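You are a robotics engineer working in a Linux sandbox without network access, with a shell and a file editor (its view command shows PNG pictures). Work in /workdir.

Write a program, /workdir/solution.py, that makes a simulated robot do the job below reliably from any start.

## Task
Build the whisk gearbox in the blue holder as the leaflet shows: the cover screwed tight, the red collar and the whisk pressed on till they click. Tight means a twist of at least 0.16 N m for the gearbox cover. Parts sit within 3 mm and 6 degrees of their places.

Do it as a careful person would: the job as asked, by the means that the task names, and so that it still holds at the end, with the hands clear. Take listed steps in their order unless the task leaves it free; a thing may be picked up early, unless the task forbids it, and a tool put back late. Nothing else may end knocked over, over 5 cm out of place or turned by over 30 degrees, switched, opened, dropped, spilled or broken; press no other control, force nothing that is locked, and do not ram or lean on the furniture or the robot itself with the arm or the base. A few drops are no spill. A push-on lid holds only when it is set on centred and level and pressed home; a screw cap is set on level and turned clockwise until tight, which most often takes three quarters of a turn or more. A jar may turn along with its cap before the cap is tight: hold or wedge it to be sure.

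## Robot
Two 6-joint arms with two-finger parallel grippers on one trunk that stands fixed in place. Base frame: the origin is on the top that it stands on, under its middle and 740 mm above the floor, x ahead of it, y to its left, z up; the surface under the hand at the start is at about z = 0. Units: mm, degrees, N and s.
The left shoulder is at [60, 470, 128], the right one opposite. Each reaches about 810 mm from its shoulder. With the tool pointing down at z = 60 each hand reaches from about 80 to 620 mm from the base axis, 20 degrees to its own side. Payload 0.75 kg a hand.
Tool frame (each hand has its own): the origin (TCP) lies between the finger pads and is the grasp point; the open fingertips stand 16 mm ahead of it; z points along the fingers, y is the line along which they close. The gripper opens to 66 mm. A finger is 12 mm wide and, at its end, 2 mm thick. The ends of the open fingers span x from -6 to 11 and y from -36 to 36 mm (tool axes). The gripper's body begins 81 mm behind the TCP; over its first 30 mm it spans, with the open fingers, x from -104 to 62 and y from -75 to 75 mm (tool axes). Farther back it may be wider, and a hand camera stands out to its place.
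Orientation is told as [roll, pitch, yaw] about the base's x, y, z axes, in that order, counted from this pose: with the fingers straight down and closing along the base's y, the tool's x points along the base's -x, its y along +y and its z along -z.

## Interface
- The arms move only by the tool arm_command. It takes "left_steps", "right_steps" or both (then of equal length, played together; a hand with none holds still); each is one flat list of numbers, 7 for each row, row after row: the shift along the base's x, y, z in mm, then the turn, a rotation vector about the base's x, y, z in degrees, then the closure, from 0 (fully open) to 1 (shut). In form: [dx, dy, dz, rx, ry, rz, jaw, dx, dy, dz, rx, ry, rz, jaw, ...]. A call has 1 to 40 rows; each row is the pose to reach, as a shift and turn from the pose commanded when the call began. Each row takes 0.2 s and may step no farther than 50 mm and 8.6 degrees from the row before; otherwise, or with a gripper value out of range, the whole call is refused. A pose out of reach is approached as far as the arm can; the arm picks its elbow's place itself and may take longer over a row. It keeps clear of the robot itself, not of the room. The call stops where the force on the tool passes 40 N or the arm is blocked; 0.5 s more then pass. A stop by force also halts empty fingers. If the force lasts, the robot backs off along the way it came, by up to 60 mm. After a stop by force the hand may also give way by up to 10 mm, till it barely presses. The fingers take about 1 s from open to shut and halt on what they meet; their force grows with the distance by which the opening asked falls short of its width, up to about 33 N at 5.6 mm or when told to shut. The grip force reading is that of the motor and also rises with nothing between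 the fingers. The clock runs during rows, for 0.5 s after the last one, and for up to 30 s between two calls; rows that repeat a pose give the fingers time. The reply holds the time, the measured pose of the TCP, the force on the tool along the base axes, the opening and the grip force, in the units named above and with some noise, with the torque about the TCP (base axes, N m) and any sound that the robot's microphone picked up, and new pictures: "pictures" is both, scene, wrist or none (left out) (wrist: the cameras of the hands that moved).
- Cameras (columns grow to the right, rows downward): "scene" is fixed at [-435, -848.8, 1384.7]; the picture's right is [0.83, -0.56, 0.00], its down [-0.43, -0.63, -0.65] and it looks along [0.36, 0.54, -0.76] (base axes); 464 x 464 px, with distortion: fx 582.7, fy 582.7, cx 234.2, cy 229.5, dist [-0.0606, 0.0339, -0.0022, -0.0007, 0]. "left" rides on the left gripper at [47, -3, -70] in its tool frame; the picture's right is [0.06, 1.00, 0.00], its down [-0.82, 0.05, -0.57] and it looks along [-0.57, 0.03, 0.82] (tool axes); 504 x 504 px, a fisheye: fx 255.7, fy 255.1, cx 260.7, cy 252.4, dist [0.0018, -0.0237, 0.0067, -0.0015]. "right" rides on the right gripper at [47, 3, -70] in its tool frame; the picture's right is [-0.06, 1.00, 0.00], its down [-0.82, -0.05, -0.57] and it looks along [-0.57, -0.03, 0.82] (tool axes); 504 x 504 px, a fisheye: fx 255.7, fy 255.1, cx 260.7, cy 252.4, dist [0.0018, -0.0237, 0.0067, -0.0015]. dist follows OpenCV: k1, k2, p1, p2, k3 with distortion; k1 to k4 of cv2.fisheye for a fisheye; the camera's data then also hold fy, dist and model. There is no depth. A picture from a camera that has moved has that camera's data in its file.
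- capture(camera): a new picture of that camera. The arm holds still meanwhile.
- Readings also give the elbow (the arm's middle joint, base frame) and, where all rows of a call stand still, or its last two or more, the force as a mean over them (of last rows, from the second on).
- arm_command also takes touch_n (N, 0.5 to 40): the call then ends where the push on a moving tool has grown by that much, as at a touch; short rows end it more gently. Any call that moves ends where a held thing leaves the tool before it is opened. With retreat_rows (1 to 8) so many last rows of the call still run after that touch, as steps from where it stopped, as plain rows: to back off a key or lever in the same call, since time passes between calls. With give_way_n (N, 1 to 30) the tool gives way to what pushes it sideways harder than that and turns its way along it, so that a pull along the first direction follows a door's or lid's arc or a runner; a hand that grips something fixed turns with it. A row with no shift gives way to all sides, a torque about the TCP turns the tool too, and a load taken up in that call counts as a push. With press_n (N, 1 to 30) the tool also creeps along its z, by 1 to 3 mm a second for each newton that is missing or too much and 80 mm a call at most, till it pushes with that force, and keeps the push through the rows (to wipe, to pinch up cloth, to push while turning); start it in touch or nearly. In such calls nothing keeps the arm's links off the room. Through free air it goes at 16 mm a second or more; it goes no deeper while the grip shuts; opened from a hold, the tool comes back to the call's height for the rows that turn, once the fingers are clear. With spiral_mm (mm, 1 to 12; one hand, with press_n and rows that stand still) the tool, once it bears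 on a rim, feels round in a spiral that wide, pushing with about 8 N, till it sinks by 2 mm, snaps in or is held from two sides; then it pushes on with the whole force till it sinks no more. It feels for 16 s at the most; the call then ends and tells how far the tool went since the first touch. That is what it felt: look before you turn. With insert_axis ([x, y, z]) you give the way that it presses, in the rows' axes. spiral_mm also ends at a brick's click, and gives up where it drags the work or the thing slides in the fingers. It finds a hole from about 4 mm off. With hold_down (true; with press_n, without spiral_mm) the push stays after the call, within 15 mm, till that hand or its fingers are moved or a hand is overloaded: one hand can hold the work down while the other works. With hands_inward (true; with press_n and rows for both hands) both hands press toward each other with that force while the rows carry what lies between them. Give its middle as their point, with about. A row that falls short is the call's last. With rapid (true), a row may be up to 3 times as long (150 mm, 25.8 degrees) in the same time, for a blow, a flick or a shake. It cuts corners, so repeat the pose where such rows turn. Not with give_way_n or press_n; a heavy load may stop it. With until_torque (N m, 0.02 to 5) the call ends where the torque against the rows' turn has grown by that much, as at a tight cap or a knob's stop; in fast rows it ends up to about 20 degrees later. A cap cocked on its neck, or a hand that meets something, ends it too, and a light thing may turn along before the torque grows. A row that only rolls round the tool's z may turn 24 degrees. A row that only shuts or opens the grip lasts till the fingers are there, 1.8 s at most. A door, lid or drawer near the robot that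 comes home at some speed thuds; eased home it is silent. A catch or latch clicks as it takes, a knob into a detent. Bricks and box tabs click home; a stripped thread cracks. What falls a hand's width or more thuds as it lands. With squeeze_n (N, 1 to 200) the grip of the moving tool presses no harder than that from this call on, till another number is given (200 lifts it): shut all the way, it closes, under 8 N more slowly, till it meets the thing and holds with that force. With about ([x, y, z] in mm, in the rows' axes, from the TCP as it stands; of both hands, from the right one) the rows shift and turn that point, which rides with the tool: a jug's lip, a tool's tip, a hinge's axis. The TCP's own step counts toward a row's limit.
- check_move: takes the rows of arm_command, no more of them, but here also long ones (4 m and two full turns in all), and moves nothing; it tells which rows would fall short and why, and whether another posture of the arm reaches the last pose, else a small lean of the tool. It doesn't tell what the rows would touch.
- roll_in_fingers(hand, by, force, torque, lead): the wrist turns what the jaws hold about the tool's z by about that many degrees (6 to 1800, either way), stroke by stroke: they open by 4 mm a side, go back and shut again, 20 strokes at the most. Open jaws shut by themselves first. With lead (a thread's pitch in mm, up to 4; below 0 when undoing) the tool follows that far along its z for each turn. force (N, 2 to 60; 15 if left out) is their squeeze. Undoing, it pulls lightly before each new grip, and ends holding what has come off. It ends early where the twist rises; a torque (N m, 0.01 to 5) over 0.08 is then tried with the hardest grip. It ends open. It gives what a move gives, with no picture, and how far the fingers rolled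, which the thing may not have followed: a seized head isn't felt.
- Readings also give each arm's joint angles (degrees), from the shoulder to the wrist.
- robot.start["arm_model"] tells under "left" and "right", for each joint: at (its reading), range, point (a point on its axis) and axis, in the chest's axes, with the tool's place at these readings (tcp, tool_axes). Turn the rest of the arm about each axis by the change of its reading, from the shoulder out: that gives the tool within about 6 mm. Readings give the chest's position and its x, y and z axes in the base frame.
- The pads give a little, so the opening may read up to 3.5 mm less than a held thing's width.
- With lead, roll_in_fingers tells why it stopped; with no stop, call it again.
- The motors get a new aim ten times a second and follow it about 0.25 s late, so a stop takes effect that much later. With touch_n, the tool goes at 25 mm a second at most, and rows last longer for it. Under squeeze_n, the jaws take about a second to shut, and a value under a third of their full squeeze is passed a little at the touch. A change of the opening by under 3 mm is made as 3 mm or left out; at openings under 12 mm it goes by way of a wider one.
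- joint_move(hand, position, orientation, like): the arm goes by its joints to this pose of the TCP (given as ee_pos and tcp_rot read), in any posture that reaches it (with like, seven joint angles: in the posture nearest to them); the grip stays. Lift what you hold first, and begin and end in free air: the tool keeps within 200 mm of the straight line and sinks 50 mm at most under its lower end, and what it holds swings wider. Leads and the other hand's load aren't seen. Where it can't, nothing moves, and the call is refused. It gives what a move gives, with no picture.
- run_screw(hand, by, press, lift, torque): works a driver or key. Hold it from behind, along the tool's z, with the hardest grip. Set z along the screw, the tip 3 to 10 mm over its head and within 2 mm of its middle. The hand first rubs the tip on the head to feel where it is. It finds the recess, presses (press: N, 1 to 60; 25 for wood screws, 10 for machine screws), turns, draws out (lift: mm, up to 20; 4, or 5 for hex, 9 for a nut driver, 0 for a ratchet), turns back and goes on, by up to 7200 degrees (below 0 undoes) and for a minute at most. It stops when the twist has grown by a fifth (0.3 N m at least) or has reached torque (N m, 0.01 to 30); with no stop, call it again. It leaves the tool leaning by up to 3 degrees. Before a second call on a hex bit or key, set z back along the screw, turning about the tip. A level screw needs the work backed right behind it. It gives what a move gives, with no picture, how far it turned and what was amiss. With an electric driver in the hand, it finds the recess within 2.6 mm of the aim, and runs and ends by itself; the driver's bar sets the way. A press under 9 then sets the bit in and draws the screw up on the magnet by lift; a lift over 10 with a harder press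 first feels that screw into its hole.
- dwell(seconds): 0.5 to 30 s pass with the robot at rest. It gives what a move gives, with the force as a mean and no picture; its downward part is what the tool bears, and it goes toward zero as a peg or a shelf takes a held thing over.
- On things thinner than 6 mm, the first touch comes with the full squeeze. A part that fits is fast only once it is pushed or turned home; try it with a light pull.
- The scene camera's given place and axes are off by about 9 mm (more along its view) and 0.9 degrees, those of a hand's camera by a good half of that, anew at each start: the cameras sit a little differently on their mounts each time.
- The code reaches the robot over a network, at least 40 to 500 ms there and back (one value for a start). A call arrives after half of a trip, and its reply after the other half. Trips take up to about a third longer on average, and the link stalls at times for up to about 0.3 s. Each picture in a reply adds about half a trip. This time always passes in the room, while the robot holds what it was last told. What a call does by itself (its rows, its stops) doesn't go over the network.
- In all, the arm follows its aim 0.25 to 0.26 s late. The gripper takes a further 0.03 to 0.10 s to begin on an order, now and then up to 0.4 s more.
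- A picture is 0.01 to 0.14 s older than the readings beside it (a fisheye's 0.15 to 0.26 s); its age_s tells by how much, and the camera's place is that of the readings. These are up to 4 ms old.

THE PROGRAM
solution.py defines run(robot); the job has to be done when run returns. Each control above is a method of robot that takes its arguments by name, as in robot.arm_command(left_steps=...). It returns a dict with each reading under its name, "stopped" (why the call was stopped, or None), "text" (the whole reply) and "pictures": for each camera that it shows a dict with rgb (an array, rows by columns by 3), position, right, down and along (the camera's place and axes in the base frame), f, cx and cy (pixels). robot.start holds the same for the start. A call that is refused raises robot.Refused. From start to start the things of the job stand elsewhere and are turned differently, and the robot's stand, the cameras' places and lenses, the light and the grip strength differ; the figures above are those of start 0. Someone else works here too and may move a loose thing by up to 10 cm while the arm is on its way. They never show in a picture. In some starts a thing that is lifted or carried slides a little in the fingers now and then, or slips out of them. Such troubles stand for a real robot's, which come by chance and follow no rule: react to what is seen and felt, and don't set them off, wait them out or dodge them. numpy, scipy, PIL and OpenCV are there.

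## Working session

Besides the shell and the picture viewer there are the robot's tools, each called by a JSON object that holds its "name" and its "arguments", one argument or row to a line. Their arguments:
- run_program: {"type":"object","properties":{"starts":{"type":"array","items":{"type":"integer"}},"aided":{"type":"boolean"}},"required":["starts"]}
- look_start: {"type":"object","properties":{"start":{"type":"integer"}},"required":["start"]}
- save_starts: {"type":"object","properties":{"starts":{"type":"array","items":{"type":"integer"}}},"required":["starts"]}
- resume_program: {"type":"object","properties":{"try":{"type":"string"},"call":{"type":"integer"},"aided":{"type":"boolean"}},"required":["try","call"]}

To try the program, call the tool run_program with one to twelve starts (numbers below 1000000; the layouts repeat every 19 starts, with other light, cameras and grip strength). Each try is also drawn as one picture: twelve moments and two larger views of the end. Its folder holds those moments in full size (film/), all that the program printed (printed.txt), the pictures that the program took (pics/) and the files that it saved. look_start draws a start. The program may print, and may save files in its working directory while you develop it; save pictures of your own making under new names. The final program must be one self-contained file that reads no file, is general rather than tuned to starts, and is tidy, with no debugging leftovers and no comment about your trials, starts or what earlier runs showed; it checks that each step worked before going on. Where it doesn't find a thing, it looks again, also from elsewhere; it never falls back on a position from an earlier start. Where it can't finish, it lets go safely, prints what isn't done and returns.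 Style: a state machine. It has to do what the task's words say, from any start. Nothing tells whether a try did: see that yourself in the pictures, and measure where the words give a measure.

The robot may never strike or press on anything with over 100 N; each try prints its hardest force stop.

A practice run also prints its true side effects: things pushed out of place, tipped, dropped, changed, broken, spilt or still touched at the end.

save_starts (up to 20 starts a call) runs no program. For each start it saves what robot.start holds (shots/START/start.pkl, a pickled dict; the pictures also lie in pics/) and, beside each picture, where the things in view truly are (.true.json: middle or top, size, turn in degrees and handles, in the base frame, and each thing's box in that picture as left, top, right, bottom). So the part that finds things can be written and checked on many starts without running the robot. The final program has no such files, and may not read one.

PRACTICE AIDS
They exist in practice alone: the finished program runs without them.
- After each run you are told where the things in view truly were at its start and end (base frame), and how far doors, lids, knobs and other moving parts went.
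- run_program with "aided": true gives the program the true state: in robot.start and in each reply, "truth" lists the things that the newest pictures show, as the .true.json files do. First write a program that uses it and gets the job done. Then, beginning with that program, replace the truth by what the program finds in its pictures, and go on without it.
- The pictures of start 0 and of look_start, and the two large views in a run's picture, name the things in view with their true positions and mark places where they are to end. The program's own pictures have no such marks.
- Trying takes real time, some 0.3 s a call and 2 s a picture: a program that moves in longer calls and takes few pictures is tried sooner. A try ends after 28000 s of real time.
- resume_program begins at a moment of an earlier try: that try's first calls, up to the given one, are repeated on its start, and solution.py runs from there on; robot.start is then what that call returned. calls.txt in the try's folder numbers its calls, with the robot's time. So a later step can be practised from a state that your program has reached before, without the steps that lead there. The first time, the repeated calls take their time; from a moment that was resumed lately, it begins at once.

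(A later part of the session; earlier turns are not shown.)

```bash
cd /workdir; wc -l src/*.py dev/*.py
```

```text
   173 src/10_geometry.py
   189 src/20_camera.py
   239 src/30_calibration.py
   172 src/40_arm.py
    79 src/45_map.py
   162 src/50_parts.py
    93 src/55_whisk.py
   141 src/60_bench.py
   277 src/70_build.py
    73 dev/ba.py
    32 dev/ba2.py
    44 dev/ba3.py
    32 dev/base.py
    32 dev/cam.py
    18 dev/e1.py
    33 dev/e2.py
    26 dev/e3.py
    45 dev/e4.py
    35 dev/e5.py
     5 dev/ed.py
    45 dev/edges.py
    36 dev/fing.py
    29 dev/hook.py
    33 dev/kin.py
    30 dev/load.py
    26 dev/model.py
    19 dev/mot.py
    20 dev/plot.py
    43 dev/replay.py
    14 dev/sheet.py
    29 dev/t_cal.py
    31 dev/t_col.py
    26 dev/t_cov.py
    28 dev/t_dim.py
    13 dev/t_dim2.py
     6 dev/t_find.py
    11 dev/t_lay.py
    17 dev/t_map.py
     9 dev/t_mot.py
    21 dev/t_mot2.py
    13 dev/t_mot3.py
    18 dev/t_parts.py
    14 dev/t_tint.py
     4 dev/t_tray.py
    61 dev/trace.py
    78 dev/x1.py
    24 dev/x2.py
    11 dev/x3.py
    36 dev/x4.py
    15 dev/x5.py
    15 dev/y1.py
  2675 total
```

```bash
cd /workdir; cat src/70_build.py
```

```text
# ---------------------------------------------------------------- the state machine

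SPINS = np.arange(-180, 180, 15)


def back(tool, distance):
    """The tool's pose drawn back along the fingers."""
    return tool + -distance * tool.R[:, 2]


def crowding(points, obstacles):
    """The cost of coming so near to the obstacles and the bench."""
    room = np.r_[clearances(points, obstacles), points[:, 2].min()]
    return (60 / (room + 0.5) ** 2).sum() if room.min() > -0.3 else np.inf


class Build:
    """Each state does one thing, checks it and returns the next state, or raises Trouble."""

    def __init__(self, robot):
        self.robot, self.bench = robot, Bench()
        self.arms = [Arm(robot, side, self.bench) for side in ('left', 'right')]
        self.arm = self.thing = self.held = None
        self.troubles = 0

    def run(self):
        state = self.survey
        while state:
            try:
                state = state()
            except Trouble as trouble:
                state = self.recover(trouble)

    @property
    def part(self):
        return STEPS[len(self.bench.built)][0]

    @property
    def carrier(self):
        """What the present part goes onto."""
        return next((thing for thing in self.bench.built if thing.part is CARRIERS.get(self.part)), self.bench.holder)

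    def target(self, height):
        """The pose of the present part at this height over its place."""
        pin, frame = STEPS[len(self.bench.built)][1], self.carrier.pose
        return Pose(frame.p if pin is None else frame(Holder.PINS[pin]), frame.R).at_height(height)

    def take_turn(self, arm):
        """Makes this the working arm and sends the other home."""
        self.arm = arm
        for other in self.arms:
            if other is not arm and length(other.tool.p - other.home.p) > 60:
                self.go_home(other)

    def go_home(self, arm):
        if not arm.travel(arm.home, self.bench.obstacles()):
            raise Trouble('an arm finds no way home')

    def go_to_best(self, options, obstacles, **travel):
        """Goes to the cheapest of the options (cost, arm, goal, onward poses, ...) that can be reached."""
        for option in sorted((option for option in options if option[0] < np.inf), key=lambda option: option[0])[:40]:
            _, arm, goal, onward, *_ = option
            self.take_turn(arm)
            if arm.travel(goal, obstacles, onward, look=True, **travel):
                return option
        raise Trouble('no arm can get there')

    def view_of(self, place, distance, arms, twist=0.0):
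        """Looks at the place from above and between the fingers."""
        obstacles, outline, options = self.bench.obstacles(), hand_outline(FULL_OPENING), []
        for arm in arms:
            sight = arm.eye.in_tool().p + distance * unit(Z - 0.4 * X)
            for axes, lean in ((tool_axes(yaw, -lean), lean) for yaw in SPINS[::2] for lean in (0, 15, 30)):
                pose = Pose(place - axes @ sight, axes)
                cost = arm.awkwardness(pose, 0, twist * arm.sign) + (lean / 15) ** 2
                options.append((cost + crowding(pose(outline) - 15 * Z, obstacles), arm, pose, []))
        return self.go_to_best(options, obstacles)[1].look(afresh=True)

    # -------------------------------------------------------- finding

    def survey(self):
        """Looks over the bench, finds the fixtures and the parts, and calibrates both arms at the holder."""
        bench, views = self.bench, [arm.look(afresh=True) for arm in self.arms]
        for x, pitch in ((330, 0), (200, 20)):
            for arm in self.arms:
                if arm.travel(Pose([x, 220 * arm.sign, 230], tool_axes(0, pitch)), bench.robot, look=True):
                    views.append(arm.look(afresh=True))
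        if not bench.holder.known:
            raise Trouble('the holder is not in sight')
        self.sight(views)
        for arm in self.arms:
            for distance, twist in ((250, -30), (165, 40)):
                views.append(self.view_of(bench.holder.pose([0, 0, 30]), distance, [arm], twist))
        self.sight(views)
        return self.approach

    def sight(self, views):
        for view in views:
            view.eye.place(view)
        self.bench.find_leaflet(views)
        self.bench.find([part for part, _ in STEPS[len(self.bench.built):]], views)

    def locate(self, view, span):
        """Measures where the loose thing is, and tells whether it shows there."""
        shape, thing = self.part.shape, self.thing
        if self.part is not WHISK:
            pose = shape.locate(view, thing.pose, (span, span), 0.1)[0]
        else:
            pose = thing.pose if is_upright(thing.pose) else shape.climb([view], thing.pose, self.bench.heights, span / 4)
        if self.part is DECK:
            pose = spun(pose, pin_heading(view, pose, 60))
        self.presence = shape.presence(view, pose)
        if self.presence < 0.25:
            return False
        thing.pose = pose
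        return True

    # -------------------------------------------------------- taking

    def placings(self, arm, held, spins):
        """The cost of each way of setting the part home, held like this and turned by each of the spins."""
        part, obstacles = self.part, self.bench.obstacles(self.thing)
        outline, rise = hand_outline(part.width + 8), part.meet + 18 - part.release
        poses = [spun(self.target(part.release), spin) @ held.inverse() for spin in spins]
        return np.array([arm.awkwardness(pose, rise) + crowding(pose(outline), obstacles) for pose in poses])

    def grasps(self, thing):
        """The ways to take the thing so that it can be set home, as options to go to."""
        part, obstacles, options = self.part, self.bench.obstacles(thing), []
        outline = hand_outline(min(part.width + 18, FULL_OPENING))
        for arm in self.arms:
            for lean, lean_cost in part.leans.items():
                held = part.held(lean)
                placings = self.placings(arm, held, SPINS[::8] + 60 if part is DECK else SPINS)
                if placings.min() == np.inf:
                    continue
                for spin in SPINS:
                    grasp = spun(thing.pose, spin) @ held.inverse()
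                    cost = crowding(grasp(outline), obstacles) + (grasp.R[2, 1] / 0.1) ** 2
                    if cost < np.inf:
                        cost += arm.awkwardness(grasp, 50) + lean_cost
                        cost += self.placings(arm, spun(held, -spin), [0, 120, 240]).min() if part is DECK else placings.min()
                        hover = back(grasp, 45 if part is WHISK else max(28, part.shape.height - part.grip + 12))
                        options.append((cost, arm, hover, [grasp], thing, spun(held, -spin)))
        return options

    def approach(self):
        """Takes a hand over the next part and looks whether it is still there."""
        things = [thing for thing in self.bench.loose if thing.part is self.part]
        if not things:
            return self.search
        self.thing = min(things, key=lambda thing: length(thing.pose.p - self.bench.holder.pose.p))
        for arm in self.arms:
            arm.asked_opening = min(self.part.width + 18, FULL_OPENING)
        self.held = self.go_to_best(self.grasps(self.thing), self.bench.obstacles())[-1]
        return self.grasp if self.locate(self.arm.look(), 12) else self.search

    def grasp(self):
        """Goes down round the part, shuts the fingers and measures how the part sits in them."""
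        arm, part = self.arm, self.part
        arm.move(back(self.thing.pose @ self.held.inverse(), 12), 5, look=True)
        turned = self.thing.pose @ self.held.inverse()
        if not self.locate(arm.look(), 4):
            return self.search
        if is_upright(self.thing.pose):
            self.held = Pose(self.held.p, turned.R.T @ self.thing.pose.R)
        arm.settle(self.thing.pose @ self.held.inverse(), (1.5, 2.5, 1.2))
        arm.set_opening(0, look=True)
        if not -3.5 < arm.opening - part.width < 2:
            raise Trouble(f'the fingers shut to {arm.opening:.0f} mm')
        self.held = arm.tool.inverse() @ self.thing.pose
        self.held.p[1] = 0
        self.bench.loose.remove(self.thing)
        arm.load = part.shape.hull(self.held)
        self.measure_hold(arm.look(), 0.1)
        return self.carry

    def measure_hold(self, view, slack):
        """Measures where the part sits in the hand."""
        arm, shape = self.arm, self.part.shape
        if arm.opening < self.part.width - 4:
            raise Trouble('the part has left the fingers')
        if self.part is not WHISK:
            pose, self.fit = shape.locate(view, arm.tool @ self.held, (3, 3), slack)
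            if self.part is DECK:
                pose = spun(pose, pin_heading(view, pose, 15))
            self.held = arm.tool.inverse() @ pose
        arm.load = shape.hull(self.held)

    # -------------------------------------------------------- setting

    def hand_at(self, height):
        return spun(self.target(height), self.spin) @ self.held.inverse()

    def miss(self):
        """How far the part's foot is from where it first meets the build."""
        return (self.arm.tool @ self.held).p - self.target(self.part.meet).p

    def carry(self):
        """Takes the part over its place."""
        spins, options = [0, 120, 240] if self.part is DECK else SPINS, []
        for self.spin, cost in zip(spins, self.placings(self.arm, self.held, spins)):
            options.append((cost, self.arm, self.hand_at(self.part.meet + 18), [self.hand_at(self.part.release)], self.spin))
        self.spin = self.go_to_best(options, self.bench.obstacles())[-1]
        self.landings = 0
        return self.aim

    def aim(self):
        """Comes down in ever shorter steps, correcting at each."""
        view = self.arm.look()
        self.measure_hold(view, 0.3)
        if self.carrier is not self.bench.holder:
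            self.bench.measure_built(self.carrier, view.without(view.tool(self.arm.load)), 1.5)
        for count in range(6):
            miss = self.miss()
            if miss[2] < 1.5 or (miss[2] < 5 and length(miss[:2]) < 0.8):
                break
            self.arm.move(self.hand_at(self.part.meet + max(0.45 * miss[2], min(3.5, miss[2] - 0.6))), 3, look=count == 0)
            if count == 0:
                self.measure_hold(self.arm.look(), 0.3)
        return self.land

    def land(self):
        """Lowers the part, and tells by the height it gets to whether it went on."""
        arm, part = self.arm, self.part
        lowest = part.release - (3 if part.release == part.seat else 0.5)
        for height in dict.fromkeys([max(lowest, part.meet - 10), lowest]):
            arm.move(self.hand_at(height), 2, look=True, contact=True)
            arm.look()
            foot = part.meet + self.miss()[2]
            if foot > min(part.meet - 2.5, max(height + 3, part.release) + 2.5) and not (part in (COLLAR, WHISK) and foot < part.meet - 2.5):
                return self.lift_again
        return self.press if part in (COLLAR, WHISK) else self.release

    def lift_again(self):
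        self.landings += 1
        if self.landings > 5:
            raise Trouble('the part does not go on')
        self.arm.move(self.hand_at(self.part.meet + 14), 4, look=True)
        return self.aim

    def press(self):
        """Pushes the part home till it clicks."""
        self.arm.stand(12, look=True, press_n=25, insert_axis=[0, 0, -1])
        self.arm.look()
        return self.release

    def release(self):
        """Lets go, draws back and looks whether the part is in its place."""
        arm, part = self.arm, self.part
        arm.move(arm.tool)
        arm.set_opening(part.width + (5 if part is PINION else 9))
        if arm.opening < part.width + 2:
            raise Trouble('the fingers do not open')
        arm.load = None
        arm.move(back(arm.tool, 45 if part is WHISK else max(30, part.shape.height - part.grip + 15)), 5, look=True)
        self.bench.add_built(part, self.target(part.seat))
        if part is not WHISK:
            self.presence = self.bench.measure_built(self.bench.built[-1], arm.look(), 3)
        return self.screw if part is COVER else self.approach if len(self.bench.built) < len(STEPS) else self.finish

    def screw(self):
        raise NotImplementedError

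    def search(self):
        raise Trouble('not found')

    def recover(self, trouble):
        print('trouble:', trouble)

    def finish(self):
        for arm in self.arms:
            self.go_home(arm)


def run(robot):
    Build(robot).run()
```

```bash
cd /workdir; cat src/10_geometry.py src/20_camera.py
```

```text
"""Builds the whisk gearbox in the blue holder, in the order of the leaflet.

The arms' readings are some millimetres and degrees off, so every picture of a hand camera is
also used to calibrate that arm against the fingers, the holder and the trays. Lengths are in
mm and angles in degrees.
"""
import copy

import cv2
import numpy as np

RAD = np.pi / 180
X, Y, Z = np.eye(3)


def turn(vector):
    """The rotation matrix of a rotation vector."""
    return cv2.Rodrigues(np.asarray(vector, float) * RAD)[0]


def turn_vector(matrix):
    return cv2.Rodrigues(np.ascontiguousarray(matrix))[0].ravel() / RAD


def tool_axes(yaw, pitch=0.0, roll=0.0):
    """The tool's axes for an orientation as the robot tells it."""
    return turn(yaw * Z) @ turn(pitch * Y) @ turn(roll * X) @ np.diag([-1.0, 1.0, -1.0])


def unit(vector):
    return vector / (np.linalg.norm(vector, axis=-1, keepdims=True) + 1e-12)


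def length(vector):
    return np.linalg.norm(vector, axis=-1)


def dot(a, b):
    return (a * b).sum(-1)


def wrap(angle, period=360.0):
    return (angle + period / 2) % period - period / 2


def heading(vector):
    return np.arctan2(vector[..., 1], vector[..., 0]) / RAD


def towards(angle):
    """The level unit vector of a heading."""
    angle = np.asarray(angle, float) * RAD
    return np.stack([np.cos(angle), np.sin(angle), 0 * angle], -1)


def turn_onto(a, b):
    """The least rotation that takes unit vector a to unit vector b."""
    axis = np.cross(a, b)
    return turn(unit(axis) * np.arctan2(length(axis), a @ b) / RAD)


class Pose:
    """A place p with axes R; calling it carries points from its own frame to the outer one."""

    def __init__(self, p, axes=None):
        self.p = np.array(p, float)
        self.R = np.eye(3) if axes is None else axes

    def __call__(self, points):
        return np.asarray(points, float) @ self.R.T + self.p

    def __matmul__(self, other):
        return Pose(self(other.p), self.R @ other.R)

    def __add__(self, shift):
        return Pose(self.p + shift, self.R)

    def inverse(self):
        return Pose(-self.R.T @ self.p, self.R.T)

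    def gap(self, other):
        """Shift and rotation vector from this pose to the other."""
        return np.r_[other.p - self.p, turn_vector(other.R @ self.R.T)]

    def moved(self, gap):
        return Pose(self.p + gap[:3], turn(gap[3:]) @ self.R)

    def at_height(self, z):
        return Pose([self.p[0], self.p[1], z], self.R)


def spun(pose, angle):
    """The pose turned about its own z."""
    return Pose(pose.p, pose.R @ turn(angle * Z))


class Chain:
    """Kinematics of one arm."""

    JOINTS = [0, 1, 3, 4, 5, 6]

    def __init__(self, start, side):
        model = start['arm_model'][side]
        chest = Pose(start['chest position'], np.array(start['chest axes']).T)
        self.zero = np.array(model['at'])[self.JOINTS]
        self.limits = np.array(model['range'])[self.JOINTS]
        self.points = chest(np.array(model['point'])[self.JOINTS])
        self.axes = unit(np.array(model['axis'])[self.JOINTS] @ chest.R.T)
        self.tool = chest @ Pose(model['tcp'], turn(turn_vector(np.array(model['tool_axes']).T)))
        self.shoulder = self.points[1]

    def links(self, joints):
        """The tool's pose, and a point on each joint's axis with that axis."""
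        rotation, shift, points, axes = np.eye(3), np.zeros(3), [], []
        for point, axis, angle in zip(self.points, self.axes, joints - self.zero):
            points.append(rotation @ point + shift)
            axes.append(rotation @ axis)
            rotation = rotation @ turn(axis * angle)
            shift = points[-1] - rotation @ point
        return Pose(shift, rotation) @ self.tool, np.array(points), np.array(axes)

    def forward(self, joints):
        return self.links(joints)[0]

    def solve(self, goal, seed):
        """The joint angles nearest to the seed that reach the goal, or None."""
        joints = np.array(seed, float)
        for _ in range(20):
            pose, points, axes = self.links(joints)
            error = pose.gap(goal)
            if np.abs(error).max() < 0.01:
                return joints
            slope = np.vstack([np.cross(axes, pose.p - points).T * RAD, axes.T])
            step = np.linalg.solve(slope.T @ slope + 1e-4 * np.eye(6), slope.T @ error)
            joints += step * min(1.0, 25 / np.abs(step[:5]).max())
        return None

    def reach(self, goal):
        """The joint angles for the goal with the elbow and the forearm's upper side up, or None."""
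        seed = self.zero.copy()
        seed[0] += self.axes[0][2] * wrap(heading(goal.p - self.shoulder) - heading(self.tool.p - self.shoulder))
        joints = self.solve(goal, seed)
        if joints is None:
            return None
        if abs(wrap(joints[3])) > 90:
            joints[3:] = joints[3] + 180, -joints[4], joints[5] + 180
        joints = wrap(joints)
        return joints if (joints > self.limits[:, 0] + 6).all() and (joints < self.limits[:, 1] - 6).all() else None

    def sweep(self, first, last, pace):
        """Poses on the way by the joints from first to last, about pace mm apart."""
        coarse = [self.forward(joints) for joints in np.linspace(first, last, 7)]
        gaps = np.array([a.gap(b) for a, b in zip(coarse, coarse[1:])])
        count = int(np.ceil(6 * max(length(gaps[:, :3]).max() / pace, length(gaps[:, 3:]).max() / 6.5, 1 / 6)))
        return [self.forward(joints) for joints in np.linspace(first, last, count + 1)[1:]]


class Obstacle:
    """An upright box with rounded edges that stands on the bench; it may lean along its x."""

    def __init__(self, pose, top, half=(0.0, 0.0), radius=0.0, lean=0.0):
        self.frame, self.top, self.half, self.radius, self.lean = pose.inverse(), top, np.array(half), radius, lean

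    def distances(self, points):
        local = self.frame(points)
        local[..., 0] -= self.lean * points[..., 2]
        aside = length(np.maximum(np.abs(local[..., :2]) - self.half, 0)) - self.radius
        return np.maximum(aside, points[..., 2] - self.top)


def clearances(points, obstacles):
    """How far the points stay from each obstacle."""
    return np.array([obstacle.distances(points).min() for obstacle in obstacles])
# ---------------------------------------------------------------- pictures and edges

BRIGHT = np.array([1.0, 1.0, 1.0]) / 3
RED = np.array([1.0, -0.5, -0.5])
GREEN = np.array([-0.5, 1.0, -0.5])
BLUE = np.array([-0.5, -0.5, 1.0])
ANY = np.zeros(3)
BENCH = np.array([112.5, 150.0, 131.5])

# Corners of a finger's outline in the tool frame, y counted from half the opening.
FINGER_OUTLINE = np.array([[14.79, 15.85, -15], [9.21, 0.16, 16], [-1.02, -0.04, 15.23], [-21.27, 5.72, -40]])
FINGER_ROOT = np.array([[-29, 7, -62], [-29, 70, -62], [30, 70, -55], [21, 33, -45]])


class Edges:
    """Points on edges, each with its tangent and the colour by which its left side stands out."""

    def __init__(self, points, tangents, colour):
        self.points, self.tangents = points, tangents
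        self.colour = np.broadcast_to(colour, points.shape)

    @staticmethod
    def circle(radius, z, colour, count=48, centre=(0.0, 0.0)):
        angles = (np.arange(count) + 0.5) * 360 / count
        return Edges(radius * towards(angles) + [centre[0], centre[1], z], towards(angles + 90), colour)

    @staticmethod
    def line(start, end, colour, count, trim=0.0):
        start, end = np.array(start, float), np.array(end, float)
        along = unit(end - start)
        steps = np.linspace(trim, length(end - start) - trim, count)
        return Edges(start + steps[:, None] * along, np.tile(along, (count, 1)), colour)

    @staticmethod
    def rectangle(half_x, half_y, z, colour, count, trim):
        corners = np.array([[1, -1, 1], [1, 1, 1], [-1, 1, 1], [-1, -1, 1]]) * [half_x, half_y, z]
        return Edges.join(*(Edges.line(corners[k - 1], corners[k], colour, count, trim) for k in range(4)))

    @staticmethod
    def join(*many):
        return Edges(*(np.vstack([getattr(e, name) for e in many]) for name in ('points', 'tangents', 'colour')))

    def __getitem__(self, chosen):
        return Edges(self.points[chosen], self.tangents[chosen], self.colour[chosen])

    def __len__(self):
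        return len(self.points)

    def placed(self, pose):
        return Edges(pose(self.points), self.tangents @ pose.R.T, self.colour)

    def wall_seen(self, eye):
        """The sine of the angle under which the wall below each edge point is seen; below 0 it is hidden."""
        return dot(np.cross(self.tangents, Z), unit(eye - self.points))


def behind_cylinder(points, eye, centre, radius, top):
    """Which points an upright cylinder hides from the eye."""
    way = eye - points
    flat, offset = way[:, :2], points[:, :2] - centre[:2]
    limit = np.clip((top - points[:, 2]) / np.maximum(way[:, 2], 1e-6), 0, 1)
    nearest = np.clip(-dot(offset, flat) / (dot(flat, flat) + 1e-9), 0, limit)
    return (length(offset + flat * nearest[:, None]) < radius) & (limit > 0)


def tint(rgb):
    """Colour without its brightness: each channel's logarithm less their mean."""
    logarithm = np.log(rgb.astype(np.float32) + 8)
    return logarithm - logarithm.mean(-1, keepdims=True)


def greenness(rgb):
    """1 on the bare bench, falling to 0 on anything that is not green."""
    shade, bench = tint(rgb), tint(BENCH)
    return np.clip(((shade[..., 1:2] - shade[..., ::2]) / (bench[1] - bench[::2])).min(-1), 0, 1)


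def white_balance(rgb):
    """The gains that give the bench in a picture its standard colour."""
    colours = cv2.blur(rgb, (5, 5)).reshape(-1, 3).astype(np.float32)
    bench = colours[(greenness(colours) > 0.2) & (colours[:, 1] > 70) & (colours[:, 1] > 1.1 * colours[:, 0])]
    return BENCH / np.median(bench, 0) if len(bench) > 5000 else np.ones(3)


class View:
    """One picture of a hand camera, with the camera's pose as far as it is known."""

    def __init__(self, picture, pose, gains):
        self.pose = pose
        self.rgb = (picture['rgb'] * gains).astype(np.float32)
        self.rgb *= white_balance(self.rgb)[1]
        self.smooth = cv2.GaussianBlur(self.rgb, (0, 0), 0.6)
        self.focal = np.array([picture['f'], picture['fy']])
        self.centre = np.array([picture['cx'], picture['cy']])
        self.lens = np.r_[picture['dist'][::-1], 1.0]
        rows, columns = np.mgrid[:self.rgb.shape[0], :self.rgb.shape[1]]
        inside = np.hypot(columns - self.centre[0], rows - self.centre[1]) < 1.07 * self.focal[0]
        inside &= rows < self.centre[1] + 0.72 * self.focal[1]
        self.clear = cv2.erode(inside.astype(np.uint8), np.ones((5, 5)), borderValue=0)

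    def project(self, points):
        local = (points - self.pose.p) @ self.pose.R
        radius = length(local[..., :2]) + 1e-9
        angle = np.minimum(np.arctan2(radius, local[..., 2]), 1.4)
        scale = angle * np.polyval(self.lens, angle ** 2) / radius
        return local[..., :2] * scale[..., None] * self.focal + self.centre

    def rays(self, pixels):
        offset = (np.asarray(pixels, float) - self.centre) / self.focal
        angle = radius = length(offset) + 1e-9
        for _ in range(8):
            angle = radius / np.polyval(self.lens, angle ** 2)
        local = np.concatenate([offset * (np.sin(angle) / radius)[..., None], np.cos(angle)[..., None]], -1)
        return local @ self.pose.R.T

    def showing(self, image):
        """This view with another image in place of its picture."""
        other = copy.copy(self)
        other.smooth = image.astype(np.float32)
        return other

    def blurred(self, blur):
        return self.showing(cv2.GaussianBlur(self.rgb, (0, 0), blur))

    def without(self, *hulls):
        """This view with what these hulls hide left out."""
        other = copy.copy(self)
        other.clear = self.clear.copy()
        for hull in hulls:
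            other.cover(hull, 2)
        return other

    def cover(self, points, margin=4):
        """Marks the hull of these points as blocking the view."""
        hull = cv2.convexHull(np.round(self.project(points)).astype(np.int32))
        cv2.fillConvexPoly(self.clear, hull, 0)
        cv2.polylines(self.clear, [hull], True, 0, 2 * margin)

    def is_clear(self, pixels):
        index = np.clip(np.round(pixels).astype(int), 0, np.array(self.clear.shape[::-1]) - 1)
        return self.clear[index[..., 1], index[..., 0]] > 0

    def colours(self, pixels):
        return cv2.remap(self.smooth, pixels.astype(np.float32), None, cv2.INTER_LINEAR, borderMode=cv2.BORDER_REPLICATE)

    def crossing(self, edges):
        """Each edge point's pixel, the way across its edge there, and how fast it goes that way as it moves."""
        pixels = self.project(edges.points)
        across = unit(self.project(edges.points + 0.05 * edges.tangents) - pixels)[:, ::-1] * [-1, 1]
        slope = np.stack([dot(self.project(edges.points + 0.05 * axis) - pixels, across) for axis in (X, Y, Z)], 1)
        return pixels, across, slope / 0.05

    def match(self, edges, reach, least=8.0):
        """Seeks each edge point across its edge, up to reach pixels away.

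        Gives the distance to what was found in pixels, the slope as from crossing, and which points were found.
        """
        pixels, across, slope = self.crossing(edges)
        along = across[:, ::-1] * [1, -1]
        steps = np.arange(-reach - 1.5, reach + 1.51, 0.5)
        track = pixels[:, None] + steps[:, None] * across[:, None]
        profile = sum(self.colours(track + side * along[:, None]) for side in (-1, 0, 1)) / 3
        change, steps = profile[:, :-4] - profile[:, 4:], steps[2:-2]
        strength = np.where(edges.colour.any(1)[:, None], dot(change, edges.colour[:, None]), length(change) / 1.7)
        peaks = (strength[:, 1:-1] >= strength[:, :-2]) & (strength[:, 1:-1] > strength[:, 2:])
        score = np.where(peaks, strength[:, 1:-1] * np.exp(-0.5 * (steps[1:-1] / reach) ** 2), 0)
        best = score.argmax(1) + 1
        before, peak, after = (strength[np.arange(len(best)), best + k] for k in (-1, 0, 1))
        distance = steps[best] + 0.25 * (before - after) / np.minimum(before - 2 * peak + after, -1e-6)
        found = (score.max(1) > 0) & (peak > least)
        return np.where(found, distance, 0.0), slope, found

    def contrast(self, edges, offsets):
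        """How well the edges show when shifted by each of the offsets, from -1 to 1."""
        along = 1.5 * self.crossing(edges)[1][:, ::-1] * [1, -1]
        across, pixels = along[:, ::-1] * [-1, 1], self.project(edges.points + offsets[:, None])
        change, drift = (self.colours(pixels - way) - self.colours(pixels + way) for way in (across, along))
        strength = np.where(edges.colour.any(1), dot(change, edges.colour), length(change) - 1.5 * length(drift))
        clear = self.is_clear(pixels)
        return (np.tanh(strength / 25) * clear).sum(1) / np.maximum(clear.sum(1), len(edges) / 2)

    def visible(self, edges):
        return edges[self.is_clear(self.project(edges.points))]


def edge_weights(distance, found, reach):
    """Weights of edge matches: wary while the search is wide, and deaf to outliers."""
    noise = max(0.5, reach / 4)
    return found / noise ** 2 / (1 + (distance / noise) ** 2)
```

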